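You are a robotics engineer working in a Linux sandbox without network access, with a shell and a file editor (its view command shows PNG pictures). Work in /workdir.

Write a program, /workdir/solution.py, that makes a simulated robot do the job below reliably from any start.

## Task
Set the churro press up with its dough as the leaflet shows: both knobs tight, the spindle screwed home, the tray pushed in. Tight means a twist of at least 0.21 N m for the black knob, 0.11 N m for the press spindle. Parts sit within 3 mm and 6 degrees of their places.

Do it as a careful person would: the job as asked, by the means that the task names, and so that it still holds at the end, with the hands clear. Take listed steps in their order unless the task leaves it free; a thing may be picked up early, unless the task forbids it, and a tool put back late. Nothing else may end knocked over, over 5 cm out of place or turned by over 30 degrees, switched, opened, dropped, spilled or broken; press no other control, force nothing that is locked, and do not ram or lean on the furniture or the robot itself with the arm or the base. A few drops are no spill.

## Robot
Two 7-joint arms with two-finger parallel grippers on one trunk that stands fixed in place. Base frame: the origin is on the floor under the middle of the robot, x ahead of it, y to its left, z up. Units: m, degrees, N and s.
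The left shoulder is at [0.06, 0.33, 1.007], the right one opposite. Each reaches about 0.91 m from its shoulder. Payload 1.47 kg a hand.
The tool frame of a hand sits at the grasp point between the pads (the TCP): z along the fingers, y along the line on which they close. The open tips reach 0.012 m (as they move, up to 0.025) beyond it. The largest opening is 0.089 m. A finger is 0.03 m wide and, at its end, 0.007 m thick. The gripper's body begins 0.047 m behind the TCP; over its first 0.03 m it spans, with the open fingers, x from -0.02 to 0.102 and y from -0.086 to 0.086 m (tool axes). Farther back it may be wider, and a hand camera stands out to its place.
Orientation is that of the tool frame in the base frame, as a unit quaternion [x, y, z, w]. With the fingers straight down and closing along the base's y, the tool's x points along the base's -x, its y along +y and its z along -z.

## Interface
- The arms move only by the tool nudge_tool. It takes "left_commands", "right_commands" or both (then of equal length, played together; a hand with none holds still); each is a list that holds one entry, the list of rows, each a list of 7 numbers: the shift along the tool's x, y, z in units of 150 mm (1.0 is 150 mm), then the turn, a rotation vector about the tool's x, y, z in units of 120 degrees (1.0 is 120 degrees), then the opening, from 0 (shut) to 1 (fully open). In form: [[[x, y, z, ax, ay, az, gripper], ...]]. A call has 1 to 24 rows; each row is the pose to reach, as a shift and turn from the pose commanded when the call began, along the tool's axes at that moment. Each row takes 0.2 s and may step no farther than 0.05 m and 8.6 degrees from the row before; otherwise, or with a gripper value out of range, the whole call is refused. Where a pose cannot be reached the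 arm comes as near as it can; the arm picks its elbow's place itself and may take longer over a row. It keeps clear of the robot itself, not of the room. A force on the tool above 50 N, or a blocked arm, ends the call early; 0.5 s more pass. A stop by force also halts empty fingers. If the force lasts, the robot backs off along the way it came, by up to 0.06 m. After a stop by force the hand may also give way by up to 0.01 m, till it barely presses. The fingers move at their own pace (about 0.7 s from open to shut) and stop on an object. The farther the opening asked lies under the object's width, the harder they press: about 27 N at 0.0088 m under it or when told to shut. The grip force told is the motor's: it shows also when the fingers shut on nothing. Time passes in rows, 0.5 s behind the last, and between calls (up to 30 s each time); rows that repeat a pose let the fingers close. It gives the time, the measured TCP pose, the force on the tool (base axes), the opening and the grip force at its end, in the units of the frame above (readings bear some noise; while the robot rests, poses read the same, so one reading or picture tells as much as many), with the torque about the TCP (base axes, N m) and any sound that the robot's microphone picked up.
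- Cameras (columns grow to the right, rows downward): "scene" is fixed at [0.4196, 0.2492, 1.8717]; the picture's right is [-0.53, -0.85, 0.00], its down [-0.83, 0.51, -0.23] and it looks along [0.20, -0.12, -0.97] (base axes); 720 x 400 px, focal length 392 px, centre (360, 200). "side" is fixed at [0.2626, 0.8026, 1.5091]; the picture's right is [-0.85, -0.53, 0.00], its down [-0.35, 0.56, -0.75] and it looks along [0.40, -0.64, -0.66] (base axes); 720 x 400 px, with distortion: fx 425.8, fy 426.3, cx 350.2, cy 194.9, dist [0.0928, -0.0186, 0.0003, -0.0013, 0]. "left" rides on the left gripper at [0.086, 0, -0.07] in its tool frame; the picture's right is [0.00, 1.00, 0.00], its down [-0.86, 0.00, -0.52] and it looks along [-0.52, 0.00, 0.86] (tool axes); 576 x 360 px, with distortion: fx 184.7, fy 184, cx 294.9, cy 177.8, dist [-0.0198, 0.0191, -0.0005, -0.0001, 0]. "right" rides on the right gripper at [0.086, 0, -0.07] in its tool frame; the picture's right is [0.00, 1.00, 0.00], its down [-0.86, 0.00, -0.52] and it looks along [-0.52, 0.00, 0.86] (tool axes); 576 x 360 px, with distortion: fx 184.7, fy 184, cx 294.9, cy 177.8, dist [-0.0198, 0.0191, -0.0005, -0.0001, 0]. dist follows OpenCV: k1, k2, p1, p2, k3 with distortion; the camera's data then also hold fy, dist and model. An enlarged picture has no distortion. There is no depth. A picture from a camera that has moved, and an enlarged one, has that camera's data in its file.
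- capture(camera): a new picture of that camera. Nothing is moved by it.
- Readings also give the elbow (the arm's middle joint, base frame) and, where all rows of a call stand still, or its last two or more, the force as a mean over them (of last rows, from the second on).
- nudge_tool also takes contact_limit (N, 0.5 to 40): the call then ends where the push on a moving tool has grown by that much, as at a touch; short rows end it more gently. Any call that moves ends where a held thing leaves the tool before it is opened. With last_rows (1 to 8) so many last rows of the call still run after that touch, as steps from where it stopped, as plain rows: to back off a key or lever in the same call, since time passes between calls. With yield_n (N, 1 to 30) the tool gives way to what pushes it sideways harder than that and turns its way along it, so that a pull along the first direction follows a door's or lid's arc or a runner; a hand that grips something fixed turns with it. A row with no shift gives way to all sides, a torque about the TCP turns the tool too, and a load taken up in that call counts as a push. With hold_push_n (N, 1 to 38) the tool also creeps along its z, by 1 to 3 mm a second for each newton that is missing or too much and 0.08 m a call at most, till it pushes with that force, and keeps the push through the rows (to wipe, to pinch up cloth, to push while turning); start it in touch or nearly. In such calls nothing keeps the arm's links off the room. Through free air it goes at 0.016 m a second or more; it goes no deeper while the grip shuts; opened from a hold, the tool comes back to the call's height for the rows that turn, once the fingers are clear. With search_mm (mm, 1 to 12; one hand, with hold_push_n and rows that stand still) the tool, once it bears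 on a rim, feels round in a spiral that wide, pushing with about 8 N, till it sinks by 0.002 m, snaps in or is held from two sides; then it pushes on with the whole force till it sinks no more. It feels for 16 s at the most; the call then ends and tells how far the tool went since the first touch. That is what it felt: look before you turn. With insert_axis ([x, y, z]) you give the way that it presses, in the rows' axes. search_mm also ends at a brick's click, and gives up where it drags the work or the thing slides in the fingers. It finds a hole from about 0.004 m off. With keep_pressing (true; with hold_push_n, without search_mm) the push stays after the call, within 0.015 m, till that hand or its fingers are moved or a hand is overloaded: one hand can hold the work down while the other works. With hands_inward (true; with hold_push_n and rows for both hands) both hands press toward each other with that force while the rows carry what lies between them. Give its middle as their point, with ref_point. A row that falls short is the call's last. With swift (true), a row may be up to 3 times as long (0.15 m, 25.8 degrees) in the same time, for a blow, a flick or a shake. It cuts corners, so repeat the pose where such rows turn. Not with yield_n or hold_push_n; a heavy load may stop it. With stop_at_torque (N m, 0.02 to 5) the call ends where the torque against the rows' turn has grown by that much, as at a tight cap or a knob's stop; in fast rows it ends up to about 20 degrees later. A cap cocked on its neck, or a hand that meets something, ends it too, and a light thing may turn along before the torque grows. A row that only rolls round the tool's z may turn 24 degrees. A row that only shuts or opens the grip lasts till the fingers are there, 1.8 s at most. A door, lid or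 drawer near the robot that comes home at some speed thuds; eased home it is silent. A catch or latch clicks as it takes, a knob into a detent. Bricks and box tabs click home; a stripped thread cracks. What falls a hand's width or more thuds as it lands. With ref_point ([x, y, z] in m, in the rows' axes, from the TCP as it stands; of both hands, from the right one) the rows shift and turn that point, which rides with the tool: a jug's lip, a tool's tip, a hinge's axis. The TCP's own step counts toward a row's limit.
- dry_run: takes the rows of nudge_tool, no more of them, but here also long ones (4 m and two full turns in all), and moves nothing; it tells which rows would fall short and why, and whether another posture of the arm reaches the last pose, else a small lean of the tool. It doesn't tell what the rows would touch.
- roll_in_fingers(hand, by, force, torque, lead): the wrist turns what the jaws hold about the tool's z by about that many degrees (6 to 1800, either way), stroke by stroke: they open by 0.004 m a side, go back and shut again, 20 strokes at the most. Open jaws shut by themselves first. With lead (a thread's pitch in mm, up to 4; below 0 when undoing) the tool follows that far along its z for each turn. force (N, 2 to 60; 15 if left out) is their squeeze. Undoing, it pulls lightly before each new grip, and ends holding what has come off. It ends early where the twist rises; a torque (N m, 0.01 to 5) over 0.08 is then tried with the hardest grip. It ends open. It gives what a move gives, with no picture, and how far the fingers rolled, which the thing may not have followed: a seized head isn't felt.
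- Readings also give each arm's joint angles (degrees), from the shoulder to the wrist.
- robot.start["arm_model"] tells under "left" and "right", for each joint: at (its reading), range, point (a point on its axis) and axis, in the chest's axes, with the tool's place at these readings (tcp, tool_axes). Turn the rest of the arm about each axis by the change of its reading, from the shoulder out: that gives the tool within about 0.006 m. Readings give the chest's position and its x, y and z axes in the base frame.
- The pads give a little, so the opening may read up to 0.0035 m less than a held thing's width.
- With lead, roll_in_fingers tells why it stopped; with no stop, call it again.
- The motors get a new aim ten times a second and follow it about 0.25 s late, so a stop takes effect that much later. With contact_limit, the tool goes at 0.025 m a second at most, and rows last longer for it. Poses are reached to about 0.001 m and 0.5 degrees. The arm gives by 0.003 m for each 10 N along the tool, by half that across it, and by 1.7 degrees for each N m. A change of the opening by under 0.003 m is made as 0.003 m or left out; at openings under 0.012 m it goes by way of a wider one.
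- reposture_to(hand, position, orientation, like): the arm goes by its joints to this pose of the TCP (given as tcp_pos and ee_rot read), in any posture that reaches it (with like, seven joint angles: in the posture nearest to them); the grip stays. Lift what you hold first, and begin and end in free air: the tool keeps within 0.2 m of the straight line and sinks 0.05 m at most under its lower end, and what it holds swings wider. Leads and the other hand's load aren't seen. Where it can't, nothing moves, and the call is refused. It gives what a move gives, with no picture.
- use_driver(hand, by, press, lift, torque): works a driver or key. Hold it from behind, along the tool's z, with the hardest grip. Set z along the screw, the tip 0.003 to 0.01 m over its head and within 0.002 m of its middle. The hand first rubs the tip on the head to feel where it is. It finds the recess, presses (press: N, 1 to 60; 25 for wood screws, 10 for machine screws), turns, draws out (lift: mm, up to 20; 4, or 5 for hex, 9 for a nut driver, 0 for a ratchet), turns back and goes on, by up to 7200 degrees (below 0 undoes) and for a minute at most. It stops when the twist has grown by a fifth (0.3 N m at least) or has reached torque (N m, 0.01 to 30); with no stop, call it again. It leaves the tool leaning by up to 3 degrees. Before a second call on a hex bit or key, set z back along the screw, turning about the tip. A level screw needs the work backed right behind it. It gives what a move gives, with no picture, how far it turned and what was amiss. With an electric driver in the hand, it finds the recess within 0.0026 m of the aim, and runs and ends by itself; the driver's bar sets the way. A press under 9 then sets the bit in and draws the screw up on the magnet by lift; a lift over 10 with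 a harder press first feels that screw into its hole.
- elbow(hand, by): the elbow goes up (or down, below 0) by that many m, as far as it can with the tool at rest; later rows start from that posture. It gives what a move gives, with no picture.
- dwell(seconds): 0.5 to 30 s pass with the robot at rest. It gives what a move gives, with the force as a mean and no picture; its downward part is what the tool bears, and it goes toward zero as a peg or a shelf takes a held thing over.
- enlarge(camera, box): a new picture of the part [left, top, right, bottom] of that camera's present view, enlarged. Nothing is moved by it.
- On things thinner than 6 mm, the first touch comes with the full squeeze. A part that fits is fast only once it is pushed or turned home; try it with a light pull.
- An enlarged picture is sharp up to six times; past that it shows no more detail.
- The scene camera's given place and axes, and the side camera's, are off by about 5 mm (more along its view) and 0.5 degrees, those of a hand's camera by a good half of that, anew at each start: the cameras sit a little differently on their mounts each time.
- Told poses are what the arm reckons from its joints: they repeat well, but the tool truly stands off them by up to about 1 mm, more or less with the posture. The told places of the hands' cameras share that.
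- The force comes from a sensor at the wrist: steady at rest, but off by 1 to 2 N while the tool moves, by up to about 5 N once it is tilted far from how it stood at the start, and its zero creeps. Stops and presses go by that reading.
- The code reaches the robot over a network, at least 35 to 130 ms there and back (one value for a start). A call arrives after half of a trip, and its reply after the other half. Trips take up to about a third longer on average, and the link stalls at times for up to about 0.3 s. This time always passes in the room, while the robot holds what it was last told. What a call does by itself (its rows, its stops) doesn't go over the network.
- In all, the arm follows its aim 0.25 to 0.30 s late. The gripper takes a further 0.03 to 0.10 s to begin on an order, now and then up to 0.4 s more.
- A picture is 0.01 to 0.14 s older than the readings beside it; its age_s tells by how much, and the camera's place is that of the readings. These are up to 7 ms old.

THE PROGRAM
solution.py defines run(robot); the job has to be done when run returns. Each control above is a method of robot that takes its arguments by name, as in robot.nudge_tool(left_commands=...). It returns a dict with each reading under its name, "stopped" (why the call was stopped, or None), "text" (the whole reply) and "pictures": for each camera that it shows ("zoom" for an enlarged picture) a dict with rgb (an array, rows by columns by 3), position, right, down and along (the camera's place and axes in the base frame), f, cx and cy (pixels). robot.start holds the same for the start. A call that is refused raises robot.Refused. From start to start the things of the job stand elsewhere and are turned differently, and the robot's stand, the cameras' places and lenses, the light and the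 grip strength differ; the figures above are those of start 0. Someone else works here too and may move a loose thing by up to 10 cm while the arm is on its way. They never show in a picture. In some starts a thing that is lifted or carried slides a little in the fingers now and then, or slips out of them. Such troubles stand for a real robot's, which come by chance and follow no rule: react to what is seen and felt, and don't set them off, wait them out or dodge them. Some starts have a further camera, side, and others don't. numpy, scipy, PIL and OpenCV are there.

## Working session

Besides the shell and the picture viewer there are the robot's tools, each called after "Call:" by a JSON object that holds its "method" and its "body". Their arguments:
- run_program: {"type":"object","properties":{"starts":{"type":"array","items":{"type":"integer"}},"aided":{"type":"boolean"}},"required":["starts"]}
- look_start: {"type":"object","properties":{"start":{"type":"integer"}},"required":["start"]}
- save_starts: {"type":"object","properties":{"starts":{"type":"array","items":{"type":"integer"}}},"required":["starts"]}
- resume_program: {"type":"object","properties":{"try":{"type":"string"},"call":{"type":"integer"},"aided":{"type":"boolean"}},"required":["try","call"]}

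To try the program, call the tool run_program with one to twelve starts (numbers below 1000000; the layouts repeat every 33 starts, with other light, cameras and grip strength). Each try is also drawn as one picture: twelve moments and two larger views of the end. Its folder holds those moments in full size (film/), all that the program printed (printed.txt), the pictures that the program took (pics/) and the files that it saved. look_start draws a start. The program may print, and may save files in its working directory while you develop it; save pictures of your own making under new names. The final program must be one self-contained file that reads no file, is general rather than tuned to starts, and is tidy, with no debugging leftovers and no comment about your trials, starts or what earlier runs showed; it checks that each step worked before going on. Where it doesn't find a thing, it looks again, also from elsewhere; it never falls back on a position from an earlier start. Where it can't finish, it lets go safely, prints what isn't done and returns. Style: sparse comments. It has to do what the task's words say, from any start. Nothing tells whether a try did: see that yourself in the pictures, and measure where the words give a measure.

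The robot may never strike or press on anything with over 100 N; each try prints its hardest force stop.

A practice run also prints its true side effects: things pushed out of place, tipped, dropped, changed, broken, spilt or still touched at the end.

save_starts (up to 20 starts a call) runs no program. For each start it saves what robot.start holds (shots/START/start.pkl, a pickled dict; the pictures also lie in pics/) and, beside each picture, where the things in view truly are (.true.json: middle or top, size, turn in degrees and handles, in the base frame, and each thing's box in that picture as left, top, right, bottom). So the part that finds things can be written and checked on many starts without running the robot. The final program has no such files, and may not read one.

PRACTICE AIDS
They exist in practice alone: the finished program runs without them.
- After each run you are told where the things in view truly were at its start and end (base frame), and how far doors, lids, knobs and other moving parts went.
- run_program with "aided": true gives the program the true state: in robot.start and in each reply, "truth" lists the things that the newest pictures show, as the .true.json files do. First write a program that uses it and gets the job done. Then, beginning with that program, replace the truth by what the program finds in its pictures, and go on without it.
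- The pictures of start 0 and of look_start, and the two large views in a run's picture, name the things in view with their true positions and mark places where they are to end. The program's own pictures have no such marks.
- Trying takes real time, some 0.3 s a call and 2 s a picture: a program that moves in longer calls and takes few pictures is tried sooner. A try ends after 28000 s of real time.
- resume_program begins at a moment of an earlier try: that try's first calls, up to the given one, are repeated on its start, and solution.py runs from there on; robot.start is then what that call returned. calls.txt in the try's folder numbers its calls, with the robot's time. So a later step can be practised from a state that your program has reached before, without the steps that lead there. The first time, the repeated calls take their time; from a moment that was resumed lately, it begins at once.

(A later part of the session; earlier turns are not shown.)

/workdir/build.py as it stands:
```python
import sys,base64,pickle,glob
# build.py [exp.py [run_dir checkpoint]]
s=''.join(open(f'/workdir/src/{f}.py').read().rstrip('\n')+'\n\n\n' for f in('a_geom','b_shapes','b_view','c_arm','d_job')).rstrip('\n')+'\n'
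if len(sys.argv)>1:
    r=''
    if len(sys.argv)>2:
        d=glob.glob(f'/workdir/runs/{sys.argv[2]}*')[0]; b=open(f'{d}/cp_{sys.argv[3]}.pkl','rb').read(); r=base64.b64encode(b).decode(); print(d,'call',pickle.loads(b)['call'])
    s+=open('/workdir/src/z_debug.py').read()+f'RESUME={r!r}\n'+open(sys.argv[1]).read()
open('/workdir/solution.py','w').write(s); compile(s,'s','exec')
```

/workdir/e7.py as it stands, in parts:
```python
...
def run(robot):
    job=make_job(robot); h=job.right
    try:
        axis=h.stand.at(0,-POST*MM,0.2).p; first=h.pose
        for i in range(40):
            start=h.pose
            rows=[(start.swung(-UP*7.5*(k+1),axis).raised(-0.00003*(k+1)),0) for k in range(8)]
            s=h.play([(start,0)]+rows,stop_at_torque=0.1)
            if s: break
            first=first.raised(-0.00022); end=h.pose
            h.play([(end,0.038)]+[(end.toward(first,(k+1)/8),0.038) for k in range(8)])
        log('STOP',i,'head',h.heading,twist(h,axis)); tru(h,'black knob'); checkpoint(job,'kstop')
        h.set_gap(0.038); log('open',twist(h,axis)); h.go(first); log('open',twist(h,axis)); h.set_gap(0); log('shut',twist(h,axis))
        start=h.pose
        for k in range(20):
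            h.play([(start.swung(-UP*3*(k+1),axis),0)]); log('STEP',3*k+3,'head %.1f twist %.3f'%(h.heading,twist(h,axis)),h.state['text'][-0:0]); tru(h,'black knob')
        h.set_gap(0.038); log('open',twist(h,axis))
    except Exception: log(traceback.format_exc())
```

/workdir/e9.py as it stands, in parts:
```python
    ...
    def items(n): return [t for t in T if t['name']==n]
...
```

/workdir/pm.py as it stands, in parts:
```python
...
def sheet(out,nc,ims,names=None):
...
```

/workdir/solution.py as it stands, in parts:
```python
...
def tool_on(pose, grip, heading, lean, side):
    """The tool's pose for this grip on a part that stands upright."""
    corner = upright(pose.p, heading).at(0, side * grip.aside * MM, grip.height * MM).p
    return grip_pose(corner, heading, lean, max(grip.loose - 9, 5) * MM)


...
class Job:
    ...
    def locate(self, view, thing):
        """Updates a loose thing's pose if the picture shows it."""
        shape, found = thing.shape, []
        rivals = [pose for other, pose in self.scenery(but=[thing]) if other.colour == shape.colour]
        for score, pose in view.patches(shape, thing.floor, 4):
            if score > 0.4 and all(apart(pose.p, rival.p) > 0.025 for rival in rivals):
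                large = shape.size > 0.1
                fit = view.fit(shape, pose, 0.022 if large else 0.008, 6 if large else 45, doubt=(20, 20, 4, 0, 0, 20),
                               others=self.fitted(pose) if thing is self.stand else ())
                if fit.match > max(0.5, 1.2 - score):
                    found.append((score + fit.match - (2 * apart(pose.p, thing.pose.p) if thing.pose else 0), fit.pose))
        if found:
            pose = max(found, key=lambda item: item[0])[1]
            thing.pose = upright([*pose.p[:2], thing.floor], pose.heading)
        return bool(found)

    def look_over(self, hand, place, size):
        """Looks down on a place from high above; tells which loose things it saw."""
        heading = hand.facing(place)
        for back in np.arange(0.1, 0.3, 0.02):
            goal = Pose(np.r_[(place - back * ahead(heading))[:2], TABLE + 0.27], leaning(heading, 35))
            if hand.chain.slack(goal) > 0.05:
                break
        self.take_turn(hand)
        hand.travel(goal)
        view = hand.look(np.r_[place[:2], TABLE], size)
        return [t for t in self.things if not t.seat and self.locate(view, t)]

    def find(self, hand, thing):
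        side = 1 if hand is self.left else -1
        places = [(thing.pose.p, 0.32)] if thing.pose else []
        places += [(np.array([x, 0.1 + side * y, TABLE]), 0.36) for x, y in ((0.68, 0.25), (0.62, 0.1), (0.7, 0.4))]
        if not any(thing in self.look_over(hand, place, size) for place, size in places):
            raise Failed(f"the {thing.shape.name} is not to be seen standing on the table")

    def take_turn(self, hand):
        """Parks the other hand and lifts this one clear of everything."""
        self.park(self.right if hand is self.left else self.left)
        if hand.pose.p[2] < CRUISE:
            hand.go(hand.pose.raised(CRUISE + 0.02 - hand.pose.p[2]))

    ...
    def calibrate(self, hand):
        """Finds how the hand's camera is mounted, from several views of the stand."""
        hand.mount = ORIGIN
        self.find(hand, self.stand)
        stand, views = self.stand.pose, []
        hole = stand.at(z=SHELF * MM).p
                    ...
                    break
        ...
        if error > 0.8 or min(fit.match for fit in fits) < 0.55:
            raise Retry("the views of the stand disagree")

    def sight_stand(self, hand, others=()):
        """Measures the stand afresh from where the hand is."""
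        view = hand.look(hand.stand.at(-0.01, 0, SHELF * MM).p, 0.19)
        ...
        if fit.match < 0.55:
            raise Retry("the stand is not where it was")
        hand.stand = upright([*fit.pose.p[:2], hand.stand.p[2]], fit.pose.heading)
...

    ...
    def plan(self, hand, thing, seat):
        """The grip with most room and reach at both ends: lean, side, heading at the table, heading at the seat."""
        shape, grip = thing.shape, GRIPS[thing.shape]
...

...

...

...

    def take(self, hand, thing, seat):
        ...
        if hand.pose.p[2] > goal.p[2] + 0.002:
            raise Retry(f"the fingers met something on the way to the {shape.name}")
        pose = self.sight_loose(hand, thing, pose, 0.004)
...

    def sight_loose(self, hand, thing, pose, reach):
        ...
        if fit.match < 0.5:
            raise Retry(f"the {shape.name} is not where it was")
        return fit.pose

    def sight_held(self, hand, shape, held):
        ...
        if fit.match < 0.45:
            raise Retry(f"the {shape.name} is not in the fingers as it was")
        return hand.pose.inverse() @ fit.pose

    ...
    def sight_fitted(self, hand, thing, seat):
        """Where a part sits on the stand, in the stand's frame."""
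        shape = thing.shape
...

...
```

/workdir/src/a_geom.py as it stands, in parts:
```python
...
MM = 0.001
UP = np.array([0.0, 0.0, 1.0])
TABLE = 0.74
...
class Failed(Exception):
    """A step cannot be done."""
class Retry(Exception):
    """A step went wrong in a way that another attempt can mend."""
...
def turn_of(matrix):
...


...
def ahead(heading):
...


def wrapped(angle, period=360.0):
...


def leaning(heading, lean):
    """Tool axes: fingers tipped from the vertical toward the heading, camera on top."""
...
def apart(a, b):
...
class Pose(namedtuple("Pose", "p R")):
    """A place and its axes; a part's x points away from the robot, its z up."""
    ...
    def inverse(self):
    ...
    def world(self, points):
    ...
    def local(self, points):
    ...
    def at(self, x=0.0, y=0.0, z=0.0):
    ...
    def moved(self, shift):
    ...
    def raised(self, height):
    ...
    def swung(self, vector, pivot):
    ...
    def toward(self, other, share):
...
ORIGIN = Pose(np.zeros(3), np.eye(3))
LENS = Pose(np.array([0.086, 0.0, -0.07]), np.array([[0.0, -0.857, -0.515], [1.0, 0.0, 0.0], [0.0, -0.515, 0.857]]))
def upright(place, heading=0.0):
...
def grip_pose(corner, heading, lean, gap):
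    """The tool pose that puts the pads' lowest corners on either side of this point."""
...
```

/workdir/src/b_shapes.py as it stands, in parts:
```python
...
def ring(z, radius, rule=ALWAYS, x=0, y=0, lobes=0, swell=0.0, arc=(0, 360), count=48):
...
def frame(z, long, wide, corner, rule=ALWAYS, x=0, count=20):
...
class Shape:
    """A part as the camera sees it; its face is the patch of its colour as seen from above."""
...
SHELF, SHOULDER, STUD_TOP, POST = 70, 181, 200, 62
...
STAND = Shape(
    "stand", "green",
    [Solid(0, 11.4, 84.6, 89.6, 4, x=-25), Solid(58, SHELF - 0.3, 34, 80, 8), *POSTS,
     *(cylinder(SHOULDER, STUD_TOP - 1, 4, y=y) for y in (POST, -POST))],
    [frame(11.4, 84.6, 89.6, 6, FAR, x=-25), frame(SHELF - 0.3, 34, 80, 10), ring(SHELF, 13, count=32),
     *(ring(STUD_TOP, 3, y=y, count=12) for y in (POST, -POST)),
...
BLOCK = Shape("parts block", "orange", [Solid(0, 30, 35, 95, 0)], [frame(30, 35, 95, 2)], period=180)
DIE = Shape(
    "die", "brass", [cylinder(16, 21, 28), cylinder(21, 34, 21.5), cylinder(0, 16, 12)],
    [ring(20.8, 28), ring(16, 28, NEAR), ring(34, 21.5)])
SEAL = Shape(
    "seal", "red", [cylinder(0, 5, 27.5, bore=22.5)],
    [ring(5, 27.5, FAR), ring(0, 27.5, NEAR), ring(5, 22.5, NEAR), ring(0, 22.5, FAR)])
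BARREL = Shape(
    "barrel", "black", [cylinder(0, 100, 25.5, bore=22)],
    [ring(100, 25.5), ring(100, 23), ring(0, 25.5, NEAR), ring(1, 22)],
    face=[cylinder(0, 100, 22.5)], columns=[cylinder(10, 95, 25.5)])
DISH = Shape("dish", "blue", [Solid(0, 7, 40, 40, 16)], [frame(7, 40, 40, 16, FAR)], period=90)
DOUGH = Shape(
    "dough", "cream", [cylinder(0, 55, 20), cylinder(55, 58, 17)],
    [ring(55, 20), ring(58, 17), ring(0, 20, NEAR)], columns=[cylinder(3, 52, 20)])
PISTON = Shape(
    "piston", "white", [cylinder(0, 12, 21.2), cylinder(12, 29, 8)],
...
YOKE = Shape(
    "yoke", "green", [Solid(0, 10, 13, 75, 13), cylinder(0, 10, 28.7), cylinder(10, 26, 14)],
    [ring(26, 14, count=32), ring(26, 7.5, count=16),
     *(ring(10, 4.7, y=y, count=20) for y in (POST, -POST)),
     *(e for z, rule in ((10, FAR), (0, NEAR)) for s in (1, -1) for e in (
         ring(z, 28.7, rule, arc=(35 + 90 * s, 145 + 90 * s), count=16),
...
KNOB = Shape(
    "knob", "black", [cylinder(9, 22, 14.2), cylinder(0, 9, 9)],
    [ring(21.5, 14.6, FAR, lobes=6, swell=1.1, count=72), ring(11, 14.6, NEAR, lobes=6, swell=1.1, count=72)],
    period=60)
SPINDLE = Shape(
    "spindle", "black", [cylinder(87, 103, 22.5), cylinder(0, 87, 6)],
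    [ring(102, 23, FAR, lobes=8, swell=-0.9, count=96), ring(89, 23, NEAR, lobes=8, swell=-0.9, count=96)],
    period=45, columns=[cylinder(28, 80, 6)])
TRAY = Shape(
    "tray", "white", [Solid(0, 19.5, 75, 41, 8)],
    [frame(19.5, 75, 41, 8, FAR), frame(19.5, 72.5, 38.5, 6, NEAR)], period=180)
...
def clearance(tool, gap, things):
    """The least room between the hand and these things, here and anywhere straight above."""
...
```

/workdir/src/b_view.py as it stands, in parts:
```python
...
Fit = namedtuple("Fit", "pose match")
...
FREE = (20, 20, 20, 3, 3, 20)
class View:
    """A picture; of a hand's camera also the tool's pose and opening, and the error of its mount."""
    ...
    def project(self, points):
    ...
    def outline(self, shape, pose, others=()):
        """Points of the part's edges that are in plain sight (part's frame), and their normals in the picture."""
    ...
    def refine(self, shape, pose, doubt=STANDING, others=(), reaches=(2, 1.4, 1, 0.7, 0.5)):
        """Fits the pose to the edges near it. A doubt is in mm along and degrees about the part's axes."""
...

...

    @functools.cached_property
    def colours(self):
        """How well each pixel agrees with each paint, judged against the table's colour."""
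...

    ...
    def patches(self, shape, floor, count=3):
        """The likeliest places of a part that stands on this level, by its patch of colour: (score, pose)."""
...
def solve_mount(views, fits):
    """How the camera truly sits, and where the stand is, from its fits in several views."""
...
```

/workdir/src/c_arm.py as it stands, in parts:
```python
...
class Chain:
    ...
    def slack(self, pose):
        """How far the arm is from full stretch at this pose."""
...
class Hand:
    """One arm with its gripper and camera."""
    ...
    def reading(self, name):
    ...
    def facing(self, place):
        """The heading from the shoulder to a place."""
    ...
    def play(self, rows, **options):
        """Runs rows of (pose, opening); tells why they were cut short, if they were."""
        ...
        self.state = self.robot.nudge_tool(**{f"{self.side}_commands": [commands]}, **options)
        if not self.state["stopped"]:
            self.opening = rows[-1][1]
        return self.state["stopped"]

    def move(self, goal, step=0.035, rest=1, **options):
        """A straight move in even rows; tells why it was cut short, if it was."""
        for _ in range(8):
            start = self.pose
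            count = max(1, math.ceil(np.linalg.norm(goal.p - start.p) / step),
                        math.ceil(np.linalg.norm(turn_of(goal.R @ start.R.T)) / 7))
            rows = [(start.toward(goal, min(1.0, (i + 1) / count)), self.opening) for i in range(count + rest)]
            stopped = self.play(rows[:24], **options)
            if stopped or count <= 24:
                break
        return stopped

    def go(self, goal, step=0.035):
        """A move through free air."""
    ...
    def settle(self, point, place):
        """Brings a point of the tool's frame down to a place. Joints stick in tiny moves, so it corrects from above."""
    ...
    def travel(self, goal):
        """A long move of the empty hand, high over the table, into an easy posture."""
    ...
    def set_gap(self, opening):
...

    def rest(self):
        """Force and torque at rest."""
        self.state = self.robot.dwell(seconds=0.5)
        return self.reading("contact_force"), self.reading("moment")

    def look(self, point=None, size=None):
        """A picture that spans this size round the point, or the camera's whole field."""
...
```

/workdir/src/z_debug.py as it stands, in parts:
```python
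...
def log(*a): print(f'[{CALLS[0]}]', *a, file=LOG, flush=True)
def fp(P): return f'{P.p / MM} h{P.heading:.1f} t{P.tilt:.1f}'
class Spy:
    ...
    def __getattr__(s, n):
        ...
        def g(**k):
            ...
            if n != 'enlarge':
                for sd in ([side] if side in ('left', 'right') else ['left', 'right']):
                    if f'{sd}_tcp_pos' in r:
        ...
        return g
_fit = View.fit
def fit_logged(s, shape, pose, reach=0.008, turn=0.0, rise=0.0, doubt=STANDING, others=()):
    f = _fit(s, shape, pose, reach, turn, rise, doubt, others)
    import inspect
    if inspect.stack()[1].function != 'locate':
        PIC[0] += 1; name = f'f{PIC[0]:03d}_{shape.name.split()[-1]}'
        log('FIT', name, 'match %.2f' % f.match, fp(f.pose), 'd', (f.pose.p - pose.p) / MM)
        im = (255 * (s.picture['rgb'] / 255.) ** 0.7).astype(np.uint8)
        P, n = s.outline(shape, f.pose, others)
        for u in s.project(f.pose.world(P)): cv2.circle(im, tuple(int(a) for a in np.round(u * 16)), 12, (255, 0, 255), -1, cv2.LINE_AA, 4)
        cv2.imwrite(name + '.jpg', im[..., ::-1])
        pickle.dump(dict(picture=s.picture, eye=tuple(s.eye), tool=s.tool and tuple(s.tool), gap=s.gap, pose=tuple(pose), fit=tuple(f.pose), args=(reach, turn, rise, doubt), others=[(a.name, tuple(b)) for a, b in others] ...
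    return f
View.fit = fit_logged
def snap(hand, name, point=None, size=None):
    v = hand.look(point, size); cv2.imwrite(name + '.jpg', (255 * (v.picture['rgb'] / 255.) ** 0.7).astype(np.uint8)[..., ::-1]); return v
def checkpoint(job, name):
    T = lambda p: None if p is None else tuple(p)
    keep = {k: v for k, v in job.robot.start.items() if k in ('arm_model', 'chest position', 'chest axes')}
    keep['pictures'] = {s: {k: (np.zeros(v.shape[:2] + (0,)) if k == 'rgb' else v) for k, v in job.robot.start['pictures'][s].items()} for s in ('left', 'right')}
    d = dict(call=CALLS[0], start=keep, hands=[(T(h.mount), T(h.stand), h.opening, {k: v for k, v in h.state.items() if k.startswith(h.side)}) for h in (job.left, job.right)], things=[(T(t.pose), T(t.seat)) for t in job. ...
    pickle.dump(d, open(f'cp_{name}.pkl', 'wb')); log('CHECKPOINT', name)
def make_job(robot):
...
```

```bash
cd /workdir && cp src/d_job.py /tmp/d_job_old.py && python3 - <<'EOF'
import re
p='src/c_arm.py'; s=open(p).read()
s=s.replace('''    def move(self, goal, step=0.035, rest=1, **options):
        """A straight move in even rows; tells why it was cut short, if it was."""
        for _ in range(8):
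            start = self.pose
            count = max(1, math.ceil(np.linalg.norm(goal.p - start.p) / step),
                        math.ceil(np.linalg.norm(turn_of(goal.R @ start.R.T)) / 7))
            rows = [(start.toward(goal, min(1.0, (i + 1) / count)), self.opening) for i in range(count + rest)]
            stopped = self.play(rows[:24], **options)
            if stopped or count <= 24:
                break
        return stopped
''','''    def move(self, goal, step=0.035, **options):
        """A straight move in even rows; tells why it was cut short, if it was."""
        for _ in range(8):
            start = self.pose
            count = max(1, math.ceil(np.linalg.norm(goal.p - start.p) / step),
                        math.ceil(np.linalg.norm(turn_of(goal.R @ start.R.T)) / 7))
            rows = [(start.toward(goal, min(1.0, (i + 1) / count)), self.opening) for i in range(count + 1)]
            stopped = self.play(rows[:24], **options)
            if stopped or count <= 24:
                break
        return stopped

    def swing(self, axis, turn, shift, opening, **options):
        """Sets the fingers, then turns about an upright axis and shifts on the way."""
        start, self.opening = self.pose, opening
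        shares = np.linspace(0, 1, 1 + max(1, math.ceil(abs(turn) / 7.8)))
        return self.play([(start.swung(UP * turn * s, axis).moved(shift * s), opening) for s in shares], **options)
''')
s=s.replace('''        if not self.state["stopped"]:
            self.opening = rows[-1][1]
        return''','''        return''')
s=s.replace('''    def rest(self):
        """Force and torque at rest."""
        self.state = self.robot.dwell(seconds=0.5)
        return self.reading("contact_force"), self.reading("moment")
''','''    def twist(self, axis, count):
        """The torque about an upright axis, as a mean of some readings."""
        total = 0.0
        for _ in range(count):
            self.state = self.robot.dwell(seconds=0.5)
            total += (self.reading("moment") + np.cross(self.pose.p - axis, self.reading("contact_force")))[2]
        return total / count
''')
open(p,'w').write(s)
p='src/b_shapes.py'; s=open(p).read()
s=s.replace('''PISTON = Shape(''','''SQUEEZED_DOUGH = Shape(
    "dough", "cream", DOUGH.solids, [ring(55, 18.9, lobes=2, swell=1.2), ring(58, 16.1, lobes=2, swell=1.0)])
PISTON = Shape(''')
open(p,'w').write(s)
EOF
cat > src/d_job.py <<'EOF'
# ---------------------------------------------------------------- the job

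# In mm: where the pads' lowest corners go on the part (height, aside), the part's thickness there, and the
# openings to come down with, to hold with and to let go with. The leans are in order of preference.
Grip = namedtuple("Grip", "height aside thick wide shut loose leans")
GRIPS = {
    DIE: Grip(22.5, 0, 43, 58, 0, 52, (38, 42, 46)),
    SEAL: Grip(1.6, 25, 5, 18, 0, 13, (38, 42, 46)),
    BARREL: Grip(72, 0, 51, 66, 0, 60, (35, 40, 30, 45)),
    DOUGH: Grip(41, 0, 36, 56, 34, 48, (35, 40, 30, 45)),
    PISTON: Grip(13.5, 0, 16, 32, 0, 22, (30, 35, 25, 40, 45)),
    YOKE: Grip(11.5, 0, 28, 44, 0, 38, (35, 40, 30, 45, 50)),
    KNOB: Grip(2, 0, 30, 44, 0, 38, (42, 46, 38, 50, 34, 54, 30, 58)),
    SPINDLE: Grip(78, 0, 45, 62, 0, 55, (30, 35, 25, 40, 45)),
    TRAY: Grip(4.5, 73.7, 3, 24, 0, 14, (30, 35, 25, 40)),
}
# The height of a part's foot over the stand's, in mm: where it enters, where it is let go, where it belongs.
Levels = namedtuple("Levels", "entry release home")
LEVELS = {
    DIE: Levels(70, 54, 54), SEAL: Levels(88, 85, 75), BARREL: Levels(88, 80, 80), DOUGH: Levels(180, 144, 88),
    PISTON: Levels(180, 169.5, 146), YOKE: Levels(200, 180.5, 180.5), KNOB: Levels(200, 198, 190.5),
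    SPINDLE: Levels(206, 204, 176), TRAY: Levels(20, 12, 12),
}
# Pitch in mm, the hand's stroke in degrees, the pads' height on the part in mm, and the twist to tighten to.
Thread = namedtuple("Thread", "pitch stroke height tight")
THREADS = {KNOB: Thread(1.25, 60, 5, 0.33), SPINDLE: Thread(3.0, 90, 80, 0.2)}
CRUISE = TABLE + 0.23


def tool_on(pose, grip, heading, lean, side=1):
    """The tool's pose for this grip on a part that stands upright."""
    corner = upright(pose.p, heading).at(0, side * grip.aside * MM, grip.height * MM).p
    return grip_pose(corner, heading, lean, grip.thick * MM)


class Thing:
    """A loose thing with its pose on the table, or a fitted part with its seat in the stand's frame."""

    def __init__(self, shape, floor=0):
        self.shape, self.floor = shape, TABLE + floor * MM
        self.pose = self.seat = None


class Job:
    def __init__(self, robot):
        self.robot = robot
        self.left, self.right = Hand(robot, "left"), Hand(robot, "right")
        self.stand, self.block, self.dish = Thing(STAND), Thing(BLOCK), Thing(DISH)
        self.die, self.seal, self.barrel = Thing(DIE, 14), Thing(SEAL), Thing(BARREL)
        self.dough, self.piston, self.yoke = Thing(DOUGH, 4), Thing(PISTON), Thing(YOKE)
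        self.knobs, self.spindle, self.tray = [Thing(KNOB), Thing(KNOB)], Thing(SPINDLE, 4), Thing(TRAY)
        self.things = [self.stand, self.block, self.dish, self.die, self.seal, self.barrel, self.dough,
                       self.piston, self.yoke, *self.knobs, self.spindle, self.tray]

    def scenery(self, but=()):
        return [(t.shape, self.stand.pose @ t.seat if t.seat else t.pose)
                for t in self.things if (t.pose or t.seat) and t not in but]

    def fitted(self, stand, but=None):
        return [(t.shape, stand @ t.seat) for t in self.things if t.seat and t is not but]

    # ------------------------------------------------------------ finding

    def locate(self, view, thing):
        """Updates a loose thing's pose if the picture shows it."""
        shape, found = thing.shape, []
        rivals = [pose for other, pose in self.scenery(but=[thing]) if other.colour == shape.colour]
        for score, pose in view.patches(shape, thing.floor, 4):
            if score > 0.4 and all(apart(pose.p, rival.p) > 0.025 for rival in rivals):
                large = shape.size > 0.1
                fit = view.fit(shape, pose, 0.022 if large else 0.008, 6 if large else 45, doubt=(20, 20, 4, 0, 0, 20),
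                               others=self.fitted(pose) if thing is self.stand else ())
                if fit.match > max(0.5, 1.2 - score):
                    found.append((score + fit.match - (2 * apart(pose.p, thing.pose.p) if thing.pose else 0), fit.pose))
        if found:
            pose = max(found, key=lambda item: item[0])[1]
            thing.pose = upright([*pose.p[:2], thing.floor], pose.heading)
        return bool(found)

    def look_over(self, hand, place, size):
        """Looks down on a place from high above; tells which loose things it saw."""
        heading = hand.facing(place)
        for back in np.arange(0.1, 0.3, 0.02):
            goal = Pose(np.r_[(place - back * ahead(heading))[:2], TABLE + 0.27], leaning(heading, 35))
            if hand.chain.slack(goal) > 0.05:
                break
        self.take_turn(hand)
        hand.travel(goal)
        view = hand.look(np.r_[place[:2], TABLE], size)
        return [t for t in self.things if not t.seat and self.locate(view, t)]

    def find(self, hand, thing):
        side = 1 if hand is self.left else -1
        places = [(thing.pose.p, 0.32)] if thing.pose else []
        places += [(np.array([x, 0.1 + side * y, TABLE]), 0.36) for x, y in ((0.68, 0.25), (0.62, 0.1), (0.7, 0.4))]
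        if not any(thing in self.look_over(hand, place, size) for place, size in places):
            raise Failed(f"the {thing.shape.name} is not to be seen standing on the table")

    def take_turn(self, hand):
        """Parks the other hand and lifts this one clear of everything."""
        self.park(self.right if hand is self.left else self.left)
        self.rise(hand)

    @staticmethod
    def rise(hand):
        if hand.pose.p[2] < CRUISE + 0.04:
            hand.go(hand.pose.raised(CRUISE + 0.05 - hand.pose.p[2]))

    def park(self, hand):
        goal = Pose(np.array([0.47, 0.5 if hand is self.left else -0.42, TABLE + 0.32]), leaning(0, 25))
        if np.linalg.norm(hand.pose.p - goal.p) > 0.02:
            self.rise(hand)
            hand.travel(goal)

    def calibrate(self, hand):
        """Finds how the hand's camera is mounted, from several views of the stand."""
        hand.mount = ORIGIN
        self.find(hand, self.stand)
        stand, views = self.stand.pose, []
        hole = stand.at(z=SHELF * MM).p
        for swing, least in ((0, 31), (-40, 25), (0, 52), (40, 40)):
            for lean in range(least, 60, 3):
                goal = Pose(hole, leaning(hand.facing(hole) + swing, lean) @ LENS.R).at(z=-0.3) @ LENS.inverse()
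                if hand.chain.slack(goal) > 0.03:
                    break
            hand.go(goal)
            views.append(hand.look(hole, 0.22))
        fits = [view.fit(STAND, stand, 0.018, 3, 0.009, FREE, self.fitted(stand)) for view in views]
        for _ in range(2):
            mount, stand, _ = solve_mount(views, fits)
            fits = [View(view.picture, mount, view.tool, view.gap).fit(STAND, stand, 0.004, doubt=FREE, others=self.fitted(stand)) for view in views]
            fits = [Fit(view.eye @ mount.inverse() @ view.eye.inverse() @ fit.pose, fit.match) for view, fit in zip(views, fits)]
        hand.mount, hand.stand, error = solve_mount(views, fits)
        if error > 0.8 or min(fit.match for fit in fits) < 0.55:
            raise Retry("the views of the stand disagree")

    def sight_stand(self, hand, others=()):
        """Measures the stand afresh from where the hand is."""
        view = hand.look(hand.stand.at(-0.01, 0, SHELF * MM).p, 0.19)
        fit = view.fit(STAND, hand.stand, 0.006, 1.5, others=self.fitted(hand.stand) + list(others))
        if fit.match < 0.55:
            raise Retry("the stand is not where it was")
        hand.stand = upright([*fit.pose.p[:2], hand.stand.p[2]], fit.pose.heading)
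        self.stand.pose = hand.stand
        return hand.stand

    # ------------------------------------------------------------ taking

    def plan(self, hand, thing, seat):
        """The grip with most room and reach at both ends: lean, side, heading at the table, heading at the seat."""
        shape, grip = thing.shape, GRIPS[thing.shape]
        around = self.scenery(but=[thing, self.block, self.dish] if thing.floor > TABLE else [thing])
        posts = [(STAND, hand.stand)] if shape in (DIE, SEAL, BARREL) else []
        sweep = (0, -30) if shape in THREADS else (0,)

        def rated(pose, heading, lean, side, gap, scenery):
            tool = tool_on(pose, grip, heading, lean, side)
            room = min(clearance(tool, gap * MM, scenery), hand.chain.slack(tool.raised(0.03)) - 0.015, 0.018)
            return room - 2e-5 * abs(wrapped(heading - hand.facing(pose.p)))

        def near(pose, step):
            first = hand.facing(pose.p) + wrapped(pose.heading - hand.facing(pose.p), step)
            return first + step * np.arange(-(70 // step), 70 // step + 1)

        plans = []
        for (rank, lean), side in itertools.product(enumerate(grip.leans), (1, -1) if shape is SEAL else (1,)):
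            if shape in (YOKE, TRAY):
                pairs = [([thing.pose.heading + turn], [seat.heading + turn])
                         for turn in (range(-70, 71, 10) if shape is YOKE else [90])]
            else:
                ends = seat.heading + np.arange(-8, 9, 2) if posts else near(seat, 5)
                pairs = [(near(thing.pose, shape.period or 5), ends)]
            for starts, ends in pairs:
                room, start = max((rated(thing.pose, h, lean, side, grip.wide, around), h) for h in starts)
                space, end = max((min(rated(seat, h + s, lean, side, grip.loose, posts) for s in sweep), h) for h in ends)
                plans.append((min(room, space + 0.006) + 0.1 * (room + space) - 0.001 * rank, lean, side, start, end))
        return max(plans)[1:]

    def take(self, hand, thing, seat):
        """Grips a part; gives its pose in the tool's frame and the heading it is to be set down with."""
        self.find(hand, thing)
        shape, grip = thing.shape, GRIPS[thing.shape]
        entry = hand.stand @ seat.raised((LEVELS[shape].entry - LEVELS[shape].home) * MM)
        lean, side, start, end = self.plan(hand, thing, entry)
        pose, above = thing.pose.raised(hand.stand.p[2] - TABLE), shape.height - grip.height * MM
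        goal = tool_on(pose, grip, start, lean, side)
        hand.set_gap(grip.wide * MM)
        hand.go(goal.raised(max(TABLE + 0.15 - pose.p[2] - grip.height * MM, 0.05)))
        hand.go(goal.raised(above + 0.02), step=0.025)
        pose = self.sight_loose(hand, shape, pose, 0.012)
        goal = tool_on(pose, grip, start + wrapped(pose.heading - thing.pose.heading) * (shape.period > 0), lean, side)
        hand.go(goal.raised(above + 0.006))
        hand.move(goal, step=0.005, contact_limit=5)
        if hand.pose.p[2] > goal.p[2] + 0.002:
            raise Retry(f"the fingers met something on the way to the {shape.name}")
        pose = self.sight_loose(hand, shape, pose, 0.004)
        goal = tool_on(pose, grip, hand.heading, lean, side)
        if apart(goal.p, hand.pose.p) > 1.2 * MM:
            hand.move(goal, step=0.005, contact_limit=5)
        hand.set_gap(grip.shut * MM)
        if not self.holds(hand, shape):
            raise Retry(f"the fingers missed the {shape.name}")
        if not shape.period:
            pose = upright(pose.p, hand.heading)
        heading = entry.heading if shape.period == 180 else wrapped(end - hand.heading + pose.heading)
        return hand.pose.inverse() @ pose, heading

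    @staticmethod
    def holds(hand, shape):
        return hand.squeeze > 1.2 and abs(hand.gap / MM - GRIPS[shape].thick) < min(4, GRIPS[shape].thick / 2)

    @staticmethod
    def sight_loose(hand, shape, pose, reach):
        fit = hand.look(pose.raised(shape.height * 0.8).p, shape.width * 1.3 + 2 * reach).fit(shape, pose, reach, 5)
        if fit.match < 0.5:
            raise Retry(f"the {shape.name} is not where it was")
        return upright([*fit.pose.p[:2], pose.p[2]], fit.pose.heading)

    def sight_held(self, hand, shape, held):
        """Measures how the part sits in the fingers; if it has slid, then downward."""
        if not self.holds(hand, shape):
            raise Retry(f"the {shape.name} has left the fingers")
        pose, shape = hand.pose @ held, SQUEEZED_DOUGH if shape is DOUGH else shape
        view = hand.look(pose.at(z=shape.height * 0.8).p, shape.width * 1.3 + 0.016)
        fit = view.level(shape, pose, -np.arange(0, 0.02, 0.004), (1, 1, 5, 0, 1.5, 2))
        if abs(fit.pose.p[2] - pose.p[2]) < 0.0025:
            fit = view.refine(shape, pose, (2, 2, 0, 0, 0.3, 2))
        if fit.match < 0.4:
            raise Retry(f"the {shape.name} is not in the fingers as it was")
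        return hand.pose.inverse() @ fit.pose

    # ------------------------------------------------------------ placing

    def carry(self, hand, thing, seat, held, heading):
        """Lifts a part and carries it high over its seat."""
        shape = thing.shape
        hand.go(hand.pose.raised(0.035), step=0.01)
        held = self.sight_held(hand, shape, held)
        hand.go(hand.pose.raised(CRUISE - (hand.pose @ held).p[2]), step=0.025)
        hand.go(upright([*(hand.stand @ seat).p[:2], CRUISE], heading) @ held.inverse(), step=0.025)
        return held

    def insert(self, hand, thing, seat, held, heading):
        """Lines the part up over its seat and lowers it; where it meets a rim, it tries again."""
        shape, levels = thing.shape, LEVELS[thing.shape]

        def foot(height):
            return upright((hand.stand @ seat).p, heading).raised(height * MM - seat.p[2])

        for _ in range(3):
            for height in (levels.entry + 14, levels.entry + 7):
                held = self.sight_held(hand, shape, held)
                self.sight_stand(hand, [(shape, hand.pose @ held)])
                hand.go(foot(height) @ held.inverse(), step=0.02)
            hand.settle(held.p, foot(levels.entry + 2.5).p)
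            hand.move(hand.pose.raised(foot(levels.release - 3).p[2] - hand.pose.world(held.p)[2]),
                      step=0.003, contact_limit=5)
            missing = hand.pose.world(held.p)[2] - foot(levels.release).p[2]
            if self.start_thread(hand, hand.pose.world(held.p)) if shape in THREADS else missing < 0.003:
                return hand.pose @ held
            hand.go(hand.pose.raised(0.018 + foot(levels.entry).p[2] - hand.pose.world(held.p)[2]), step=0.005)
        raise Retry(f"the {shape.name} does not go into its place")

    @staticmethod
    def start_thread(hand, axis):
        """Gives a part its first turn; tells whether it then holds against a light pull."""
        hand.swing(axis, -30, -UP * 0.3 * MM, hand.opening)
        before = hand.pose
        holds = hand.move(before.raised(0.006), step=0.002, contact_limit=4) and hand.gap > 0.01
        if holds:
            hand.move(before, step=0.002)
        return holds

    def sight_fitted(self, hand, thing, seat):
        """Where a part sits on the stand, in the stand's frame."""
        shape = thing.shape
        stand = self.sight_stand(hand, [(shape, hand.stand @ seat)] if not thing.seat else ())
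        pose, others = stand @ seat, [(STAND, stand)] + self.fitted(stand, but=thing)
        view = hand.look(pose.at(z=shape.height).p, shape.width * 1.3 + 0.016)
        if shape in THREADS:
            pose = view.sweep(shape, pose, 0.003, 30, 0, others)
        fit = view.level(shape, pose, np.arange(-0.004, 0.013, 0.004), (2, 2, 5, 0.5, 0.5, 10), others)
        return Fit(stand.inverse() @ fit.pose, fit.match)

    def fit_part(self, hand, thing, seat):
        shape = thing.shape
        held, heading = self.take(hand, thing, seat)
        held = self.carry(hand, thing, seat, held, heading)
        pose = self.insert(hand, thing, seat, held, heading)
        hand.set_gap(GRIPS[shape].loose * MM)
        hand.go(hand.pose.raised(0.04), step=0.02)
        hand.set_gap(max(GRIPS[shape].loose, 50) * MM)
        if shape in THREADS:
            seat = hand.stand.inverse() @ upright([*(hand.stand @ seat).p[:2], pose.p[2]], pose.heading)
        fit = self.sight_fitted(hand, thing, seat)
        if fit.match < 0.4 or apart(fit.pose.p, seat.p) > 0.003 or abs(fit.pose.p[2] - seat.p[2]) > 0.005:
            raise Failed(f"the {shape.name} is not seen in its place")
        thing.seat = upright([*fit.pose.p[:2], fit.pose.p[2] if shape in THREADS else seat.p[2]], fit.pose.heading)

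    # ------------------------------------------------------------ screwing

    def screw(self, thing):
        """Runs a part down its thread, stroke by stroke, and tightens it."""
        hand, shape, thread = self.left, thing.shape, THREADS[thing.shape]
        grip = GRIPS[shape]._replace(height=thread.height)
        self.take_turn(hand)
        pose = hand.stand @ thing.seat
        first, last = (hand.facing(pose.p) + side * thread.stroke / 2 for side in (1, -1))
        for lean in range(30, 56, 2):
            if min(hand.chain.slack(tool_on(pose, grip, heading, lean)) for heading in (first, last)) > 0.03:
                break
        hand.set_gap(grip.wide * MM)
        hand.go(tool_on(pose, grip, (first + last) / 2, lean).raised(0.06))
        pose = hand.stand @ self.sight_fitted(hand, thing, thing.seat).pose
        pose = upright(pose.p, first - (first - pose.heading) % shape.period)
        hand.go(tool_on(pose, grip, pose.heading, lean).raised(0.03))
        hand.move(tool_on(pose, grip, pose.heading, lean), step=0.005, contact_limit=5)
        turns, snug, twist = (thing.seat.p[2] / MM - LEVELS[shape].home + 3) / thread.pitch + 1, None, 0.0
        turned_by = 0.0
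        while twist < thread.tight and turned_by < (360 * turns if snug is None else snug + 60):
            before, room = hand.heading, wrapped(hand.heading - last)
            if room < 2:
                goal = tool_on(pose.raised(-thread.pitch * MM * turned_by / 360), grip, first, lean)
                turn = wrapped(first - before)
                hand.swing(pose.p, turn, goal.p - hand.pose.swung(UP * turn, pose.p).p, grip.loose * MM)
                continue
            turn = room if snug is None else min(room, 3)
            stopped = hand.swing(pose.p, -turn, -UP * thread.pitch * MM * turn / 360, 0,
                                 **({"stop_at_torque": 0.4 * thread.tight} if snug is None else {}))
            turned_by += wrapped(before - hand.heading)
            if stopped or snug is not None:
                twist = hand.twist(pose.p, 6)
                if snug is None and twist > 0.3 * thread.tight:
                    snug = turned_by
                log("TWIST", round(turned_by), round(twist, 3))
        hand.set_gap(grip.loose * MM)
        log("FREE", hand.twist(pose.p, 2))
        hand.go(hand.pose.raised(0.04), step=0.02)
        fit = self.sight_fitted(hand, thing, upright([*thing.seat.p[:2], LEVELS[shape].home * MM]))
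        log("SCREWED", fp(fit.pose), fit.match)
        thing.seat = upright([*thing.seat.p[:2], LEVELS[shape].home * MM], fit.pose.heading)

    # ------------------------------------------------------------ the tray

    def push_tray(self, hand, seat):
        thing = self.tray
        held, _ = self.take(hand, thing, seat)
        hand.go(hand.pose.raised(0.04), step=0.01)
        held = self.sight_held(hand, TRAY, held)
        aside = hand.stand.local(hand.pose.world(held.p))[1]
        for y in (aside, 0):
            hand.go(hand.stand.at(-0.122, y, 0.04) @ held.inverse(), step=0.02)
        held = self.sight_held(hand, TRAY, held)
        self.sight_stand(hand, [(TRAY, hand.pose @ held)])
        hand.go(hand.stand.at(-0.117, 0, 0.026) @ held.inverse(), step=0.01)
        hand.move(hand.stand.at(-0.117, 0, 0.0135) @ held.inverse(), step=0.003, contact_limit=4)
        hand.move(hand.stand.at(seat.p[0] + 0.006, 0, 0.013) @ held.inverse(), step=0.005, contact_limit=8)
        log("TRAY", fp(hand.stand.inverse() @ hand.pose @ held))
        hand.set_gap(GRIPS[TRAY].loose * MM)
        hand.go(hand.pose.raised(0.05), step=0.02)
        fit = self.sight_fitted(hand, thing, seat)
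        log("SEATED", fp(fit.pose), fit.match)
        thing.seat = seat
EOF
python3 - <<'EOF'
p='/workdir/src/b_view.py'; s=open(p).read()
s=s.replace('''    @functools.cached_property
    def colours''','''    def level(self, shape, pose, heights, doubt, others=()):
        """Fits a part that may be higher or lower than thought; the least change is preferred."""
        fits = [self.refine(shape, pose.raised(height), doubt, others) for height in heights]
        return max(fits, key=lambda fit: fit.match - 10 * np.linalg.norm(fit.pose.p - pose.p))

    @functools.cached_property
    def colours''')
open(p,'w').write(s)
p='/workdir/src/z_debug.py'; s=open(p).read()
a=s.index('_fit = View.fit'); b=s.index('def snap(')
s=s[:a]+'''import inspect
def logged(method):
    def g(s, shape, pose, *a, **k):
        f = method(s, shape, pose, *a, **k)
        caller = inspect.stack(0)[1].function
        if caller not in ('locate', 'fit', 'level', 'g') and not (caller == '<listcomp>' and method.__name__ == 'refine'):
            b = inspect.signature(method).bind(s, shape, pose, *a, **k); b.apply_defaults(); others = b.arguments['others']
            PIC[0] += 1; name = f'f{PIC[0]:03d}_{shape.name.split()[-1]}'
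            log('FIT', name, caller, method.__name__, 'match %.2f' % f.match, fp(f.pose), 'd', (f.pose.p - pose.p) / MM)
            im = (255 * (s.picture['rgb'] / 255.) ** 0.7).astype(np.uint8)
            P, n = s.outline(shape, f.pose, others)
            for u in s.project(f.pose.world(P)): cv2.circle(im, tuple(int(a) for a in np.round(u * 16)), 12, (255, 0, 255), -1, cv2.LINE_AA, 4)
            cv2.imwrite(name + '.jpg', im[..., ::-1])
            pickle.dump(dict(picture=s.picture, eye=tuple(s.eye), tool=s.tool and tuple(s.tool), gap=s.gap, pose=tuple(pose), fit=tuple(f.pose), args=[v for n, v in b.arguments.items() if n not in ('self', 'shape', 'pose', 'others')], others=[(a.name, tuple(b)) for a, b in others]), open(name + '.pkl', 'wb'))
        return f
    return g
View.fit, View.level, View.refine = logged(View.fit), logged(View.level), logged(View.refine)
'''+s[b:]
s=s.replace("for sd in ([side] if side in ('left', 'right') else ['left', 'right']):","for sd in ([side] if side in ('left', 'right') else ['left']):")
open(p,'w').write(s)
EOF
cat > e10.py <<'EOF'
def run(robot):
    job=make_job(robot); h=job.left; r=job.right
    try:
        job.knobs[0].seat=upright([0,-POST*MM,0.1905]); r.opening=0.038; r.go(r.pose.raised(0.04))
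        job.fit_part(r,job.knobs[1],upright([0,POST*MM,0.1905])); checkpoint(job,'k2on')
        job.screw(job.knobs[1]); checkpoint(job,'k2')
        job.fit_part(h,job.spindle,upright([*job.yoke.seat.p[:2],0.176])); checkpoint(job,'spon')
    except Exception: log(traceback.format_exc())
EOF
python3 build.py e10.py 017 kstop; tail -2 runs/017*/calls.txt
```

```text
/workdir/runs/017_start0 call 279
410 590.7 s nudge_tool
411 591.8 s dwell
```

Call:
{"method": "resume_program", "body": {"try": "017_start0", "call": 411}}

```text
start 0: the program ran to its end; ended at 618 s after 19 calls; force stops 0; side effects: churro knob1 is still touched; picture: runs/021_start0/film.png
truly, at the start (base frame, m): press stand middle [0.705, 0.122, 0.84], turned -89.0 degrees; star die middle [0.681, 0.407, 0.771], turned -95.0 degrees; barrel seal middle [0.686, 0.546, 0.742], turned -106.0 degrees; press barrel middle [0.558, 0.255, 0.79], turned -105.0 degrees; chilled dough middle [0.648, -0.345, 0.773], turned -51.0 degrees; press piston middle [0.549, 0.428, 0.755], turned -65.0 degrees; press yoke middle [0.819, -0.208, 0.753], turned -113.0 degrees; catch tray middle [0.659, -0.055, 0.75], turned -79.0 degrees; black knob middle [0.576, -0.218, 0.751], turned -83.0 degrees; black knob middle [0.644, -0.191, 0.751], turned -83.0 degrees; press spindle middle [0.673, 0.307, 0.796], turned -95.0 degrees; dough dish middle [0.648, -0.345, 0.743], turned -51.0 degrees
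truly, at the end (base frame, m): press stand middle [0.705, 0.122, 0.84], turned -89.0 degrees; star die middle [0.731, 0.123, 0.811], turned -88.0 degrees; barrel seal middle [0.731, 0.122, 0.817], turned -133.0 degrees; press barrel middle [0.73, 0.123, 0.87], turned -98.0 degrees; press yoke middle [0.73, 0.122, 0.933], turned -90.0 degrees; catch tray middle [0.659, -0.055, 0.75], turned -79.0 degrees; black knob middle [0.728, 0.187, 0.983], turned -39.0 degrees; black knob middle [0.731, 0.06, 0.942], turned -58.0 degrees; press spindle middle [0.673, 0.306, 0.796], turned -95.0 degrees; parts block middle [0.677, 0.356, 0.755], turned -95.0 degrees; leaflet middle [0.983, 0.381, 0.873], turned -88.0 degrees
```

```bash
cd /workdir; cat > lg.sh <<'EOF'
#!/bin/bash
# lg.sh RUN : compact log
cat /workdir/runs/$1*/log.txt | sed -e 's/ q \[[^]]*\]//' -e 's/nudge_tool //' -e 's/stopped in row \([0-9]*\) ([a-z]* hand):/STOP\1/' -e 's/; the commanded pose.*//' -e 's/  */ /g' | cut -c1-170
EOF
chmod +x lg.sh; ./lg.sh 021 | grep -v -e stop_at_torque -e 'gap 38.0' -e dwell | head -150
```

```text
[280] r [ 729.4 53.5 1004.6] F [ 0.4 0. -0.3] M [-0.02, 0.05, 0.0] gap 38.3 0.2 
[281] r [ 726.2 60.7 1001.5] F [ 0.9 0.4 -0.2] M [-0.07, 0.11, -0.03] gap 38.3 0.0 
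[282] r [ 725.5 60.2 1020.4] F [ 0.6 0.7 -0.4] M [-0.11, 0.05, -0.07] gap 38.3 0.1 
[283] reposture_to r [ 477.2 -238.9 1009.8] F [ 0.2 0.3 -0.4] M [-0.05, 0.01, -0.03] gap 38.3 0.0 
[285] r [ 477.4 -238.7 1009.7] F [ 0.3 0.2 -0.6] M [-0.03, 0.01, -0.02] gap 44.4 0.1 
[286] r [ 567.7 -218.5 918.3] F [ 0.6 0.2 -0.3] M [-0.04, 0.04, -0.03] gap 44.4 0.0 
[287] r [ 566.6 -217.6 810.3] F [ 0.6 0.3 -0.4] M [-0.05, 0.03, -0.03] gap 44.4 0.0 
[288] FIT f001_knob sight_loose fit match 1.00 [ 574.8 -217.31 740.29] h7.0 t0.0 d [ 0.37 -0.08 0.62]
[289] r [ 567.4 -218.8 795.2] F [ 0.2 0.4 -0.4] M [-0.04, -0.01, -0.05] gap 44.4 0.0 
[290] r [ 567.5 -218.1 769.7] F [ 0.4 0.3 -0.5] M [-0.04, 0.01, -0.04] gap 44.4 0.1 {'contact_limit': 5} 
[291] FIT f002_knob sight_loose fit match 0.98 [ 574.9 -216.96 739.98] h7.0 t0.0 d [0.1 0.35 0.31]
[292] r [ 567.5 -218.1 769.8] F [ 0.4 0.4 -0.4] M [-0.04, 0.02, -0.06] gap 29.9 26.8 
[293] r [ 568. -217.8 804.3] F [ 0.6 0.2 -0.8] M [-0.05, 0.03, -0.04] gap 29.9 26.7 
[294] FIT f003_knob sight_held level match 1.00 [ 575.07 -216.18 775.5 ] h7.4 t0.0 d [-0.33 0.48 1.33]
[294] FIT f004_knob sight_held refine match 0.82 [ 575.08 -216.35 774.18] h7.3 t0.0 d [-0.31 0.31 0. ]
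[295] r [ 567.7 -218.9 1000.3] F [ 0.4 0.4 -0.8] M [-0.06, 0.01, -0.06] gap 29.9 27.0 
[296] r [ 722.7 180.4 1000.8] F [ 0.1 0.3 -0.9] M [0.0, -0.03, -0.02] gap 29.9 26.9 
[297] FIT f005_knob sight_held level match 0.85 [726.92 187.49 971.63] h51.2 t0.4 d [0.13 0.96 0.92]
[297] FIT f006_knob sight_held refine match 0.79 [727.06 187.51 970.72] h51.1 t0.3 d [0.27 0.98 0.01]
[298] FIT f007_stand sight_stand fit match 0.37 [729.48 123.89 739.68] h0.8 t0.0 d [0.79 0.5 0. ]
[298] Traceback (most recent call last):
 File "solution.py", line 1063, in run
 job.fit_part(r,job.knobs[1],upright([0,POST*MM,0.1905])); checkpoint(job,'k2on')
 ~~~~~~~~~~~~^^^^^^^^^^^^^^^^^^^^^^^^^^^^^^^^^^^^^^^^^^^^
 File "solution.py", line 929, in fit_part
 pose = self.insert(hand, thing, seat, held, heading)
 File "solution.py", line 893, in insert
 self.sight_stand(hand, [(shape, hand.pose @ held)])
 ~~~~~~~~~~~~~~~~^^^^^^^^^^^^^^^^^^^^^^^^^^^^^^^^^^^
 File "solution.py", line 782, in sight_stand
 raise Retry("the stand is not where it was")
<run_path>.Retry: the stand is not where it was
```

```bash
cd /workdir && cat > /tmp/h3.py <<'EOF'
import sys; sys.path.insert(0,'/workdir')
from dev import *
import cv2
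ims=[cv2.resize(cv2.imread(f)[...,::-1],None,fx=1.6,fy=1.6) for f in sorted(glob.glob('/workdir/runs/021*/f00[67]*.jpg'))]
sheet('/tmp/m.png',2,ims,['a','b'])
EOF
python3 /tmp/h3.py
```

```text
(no output)
```

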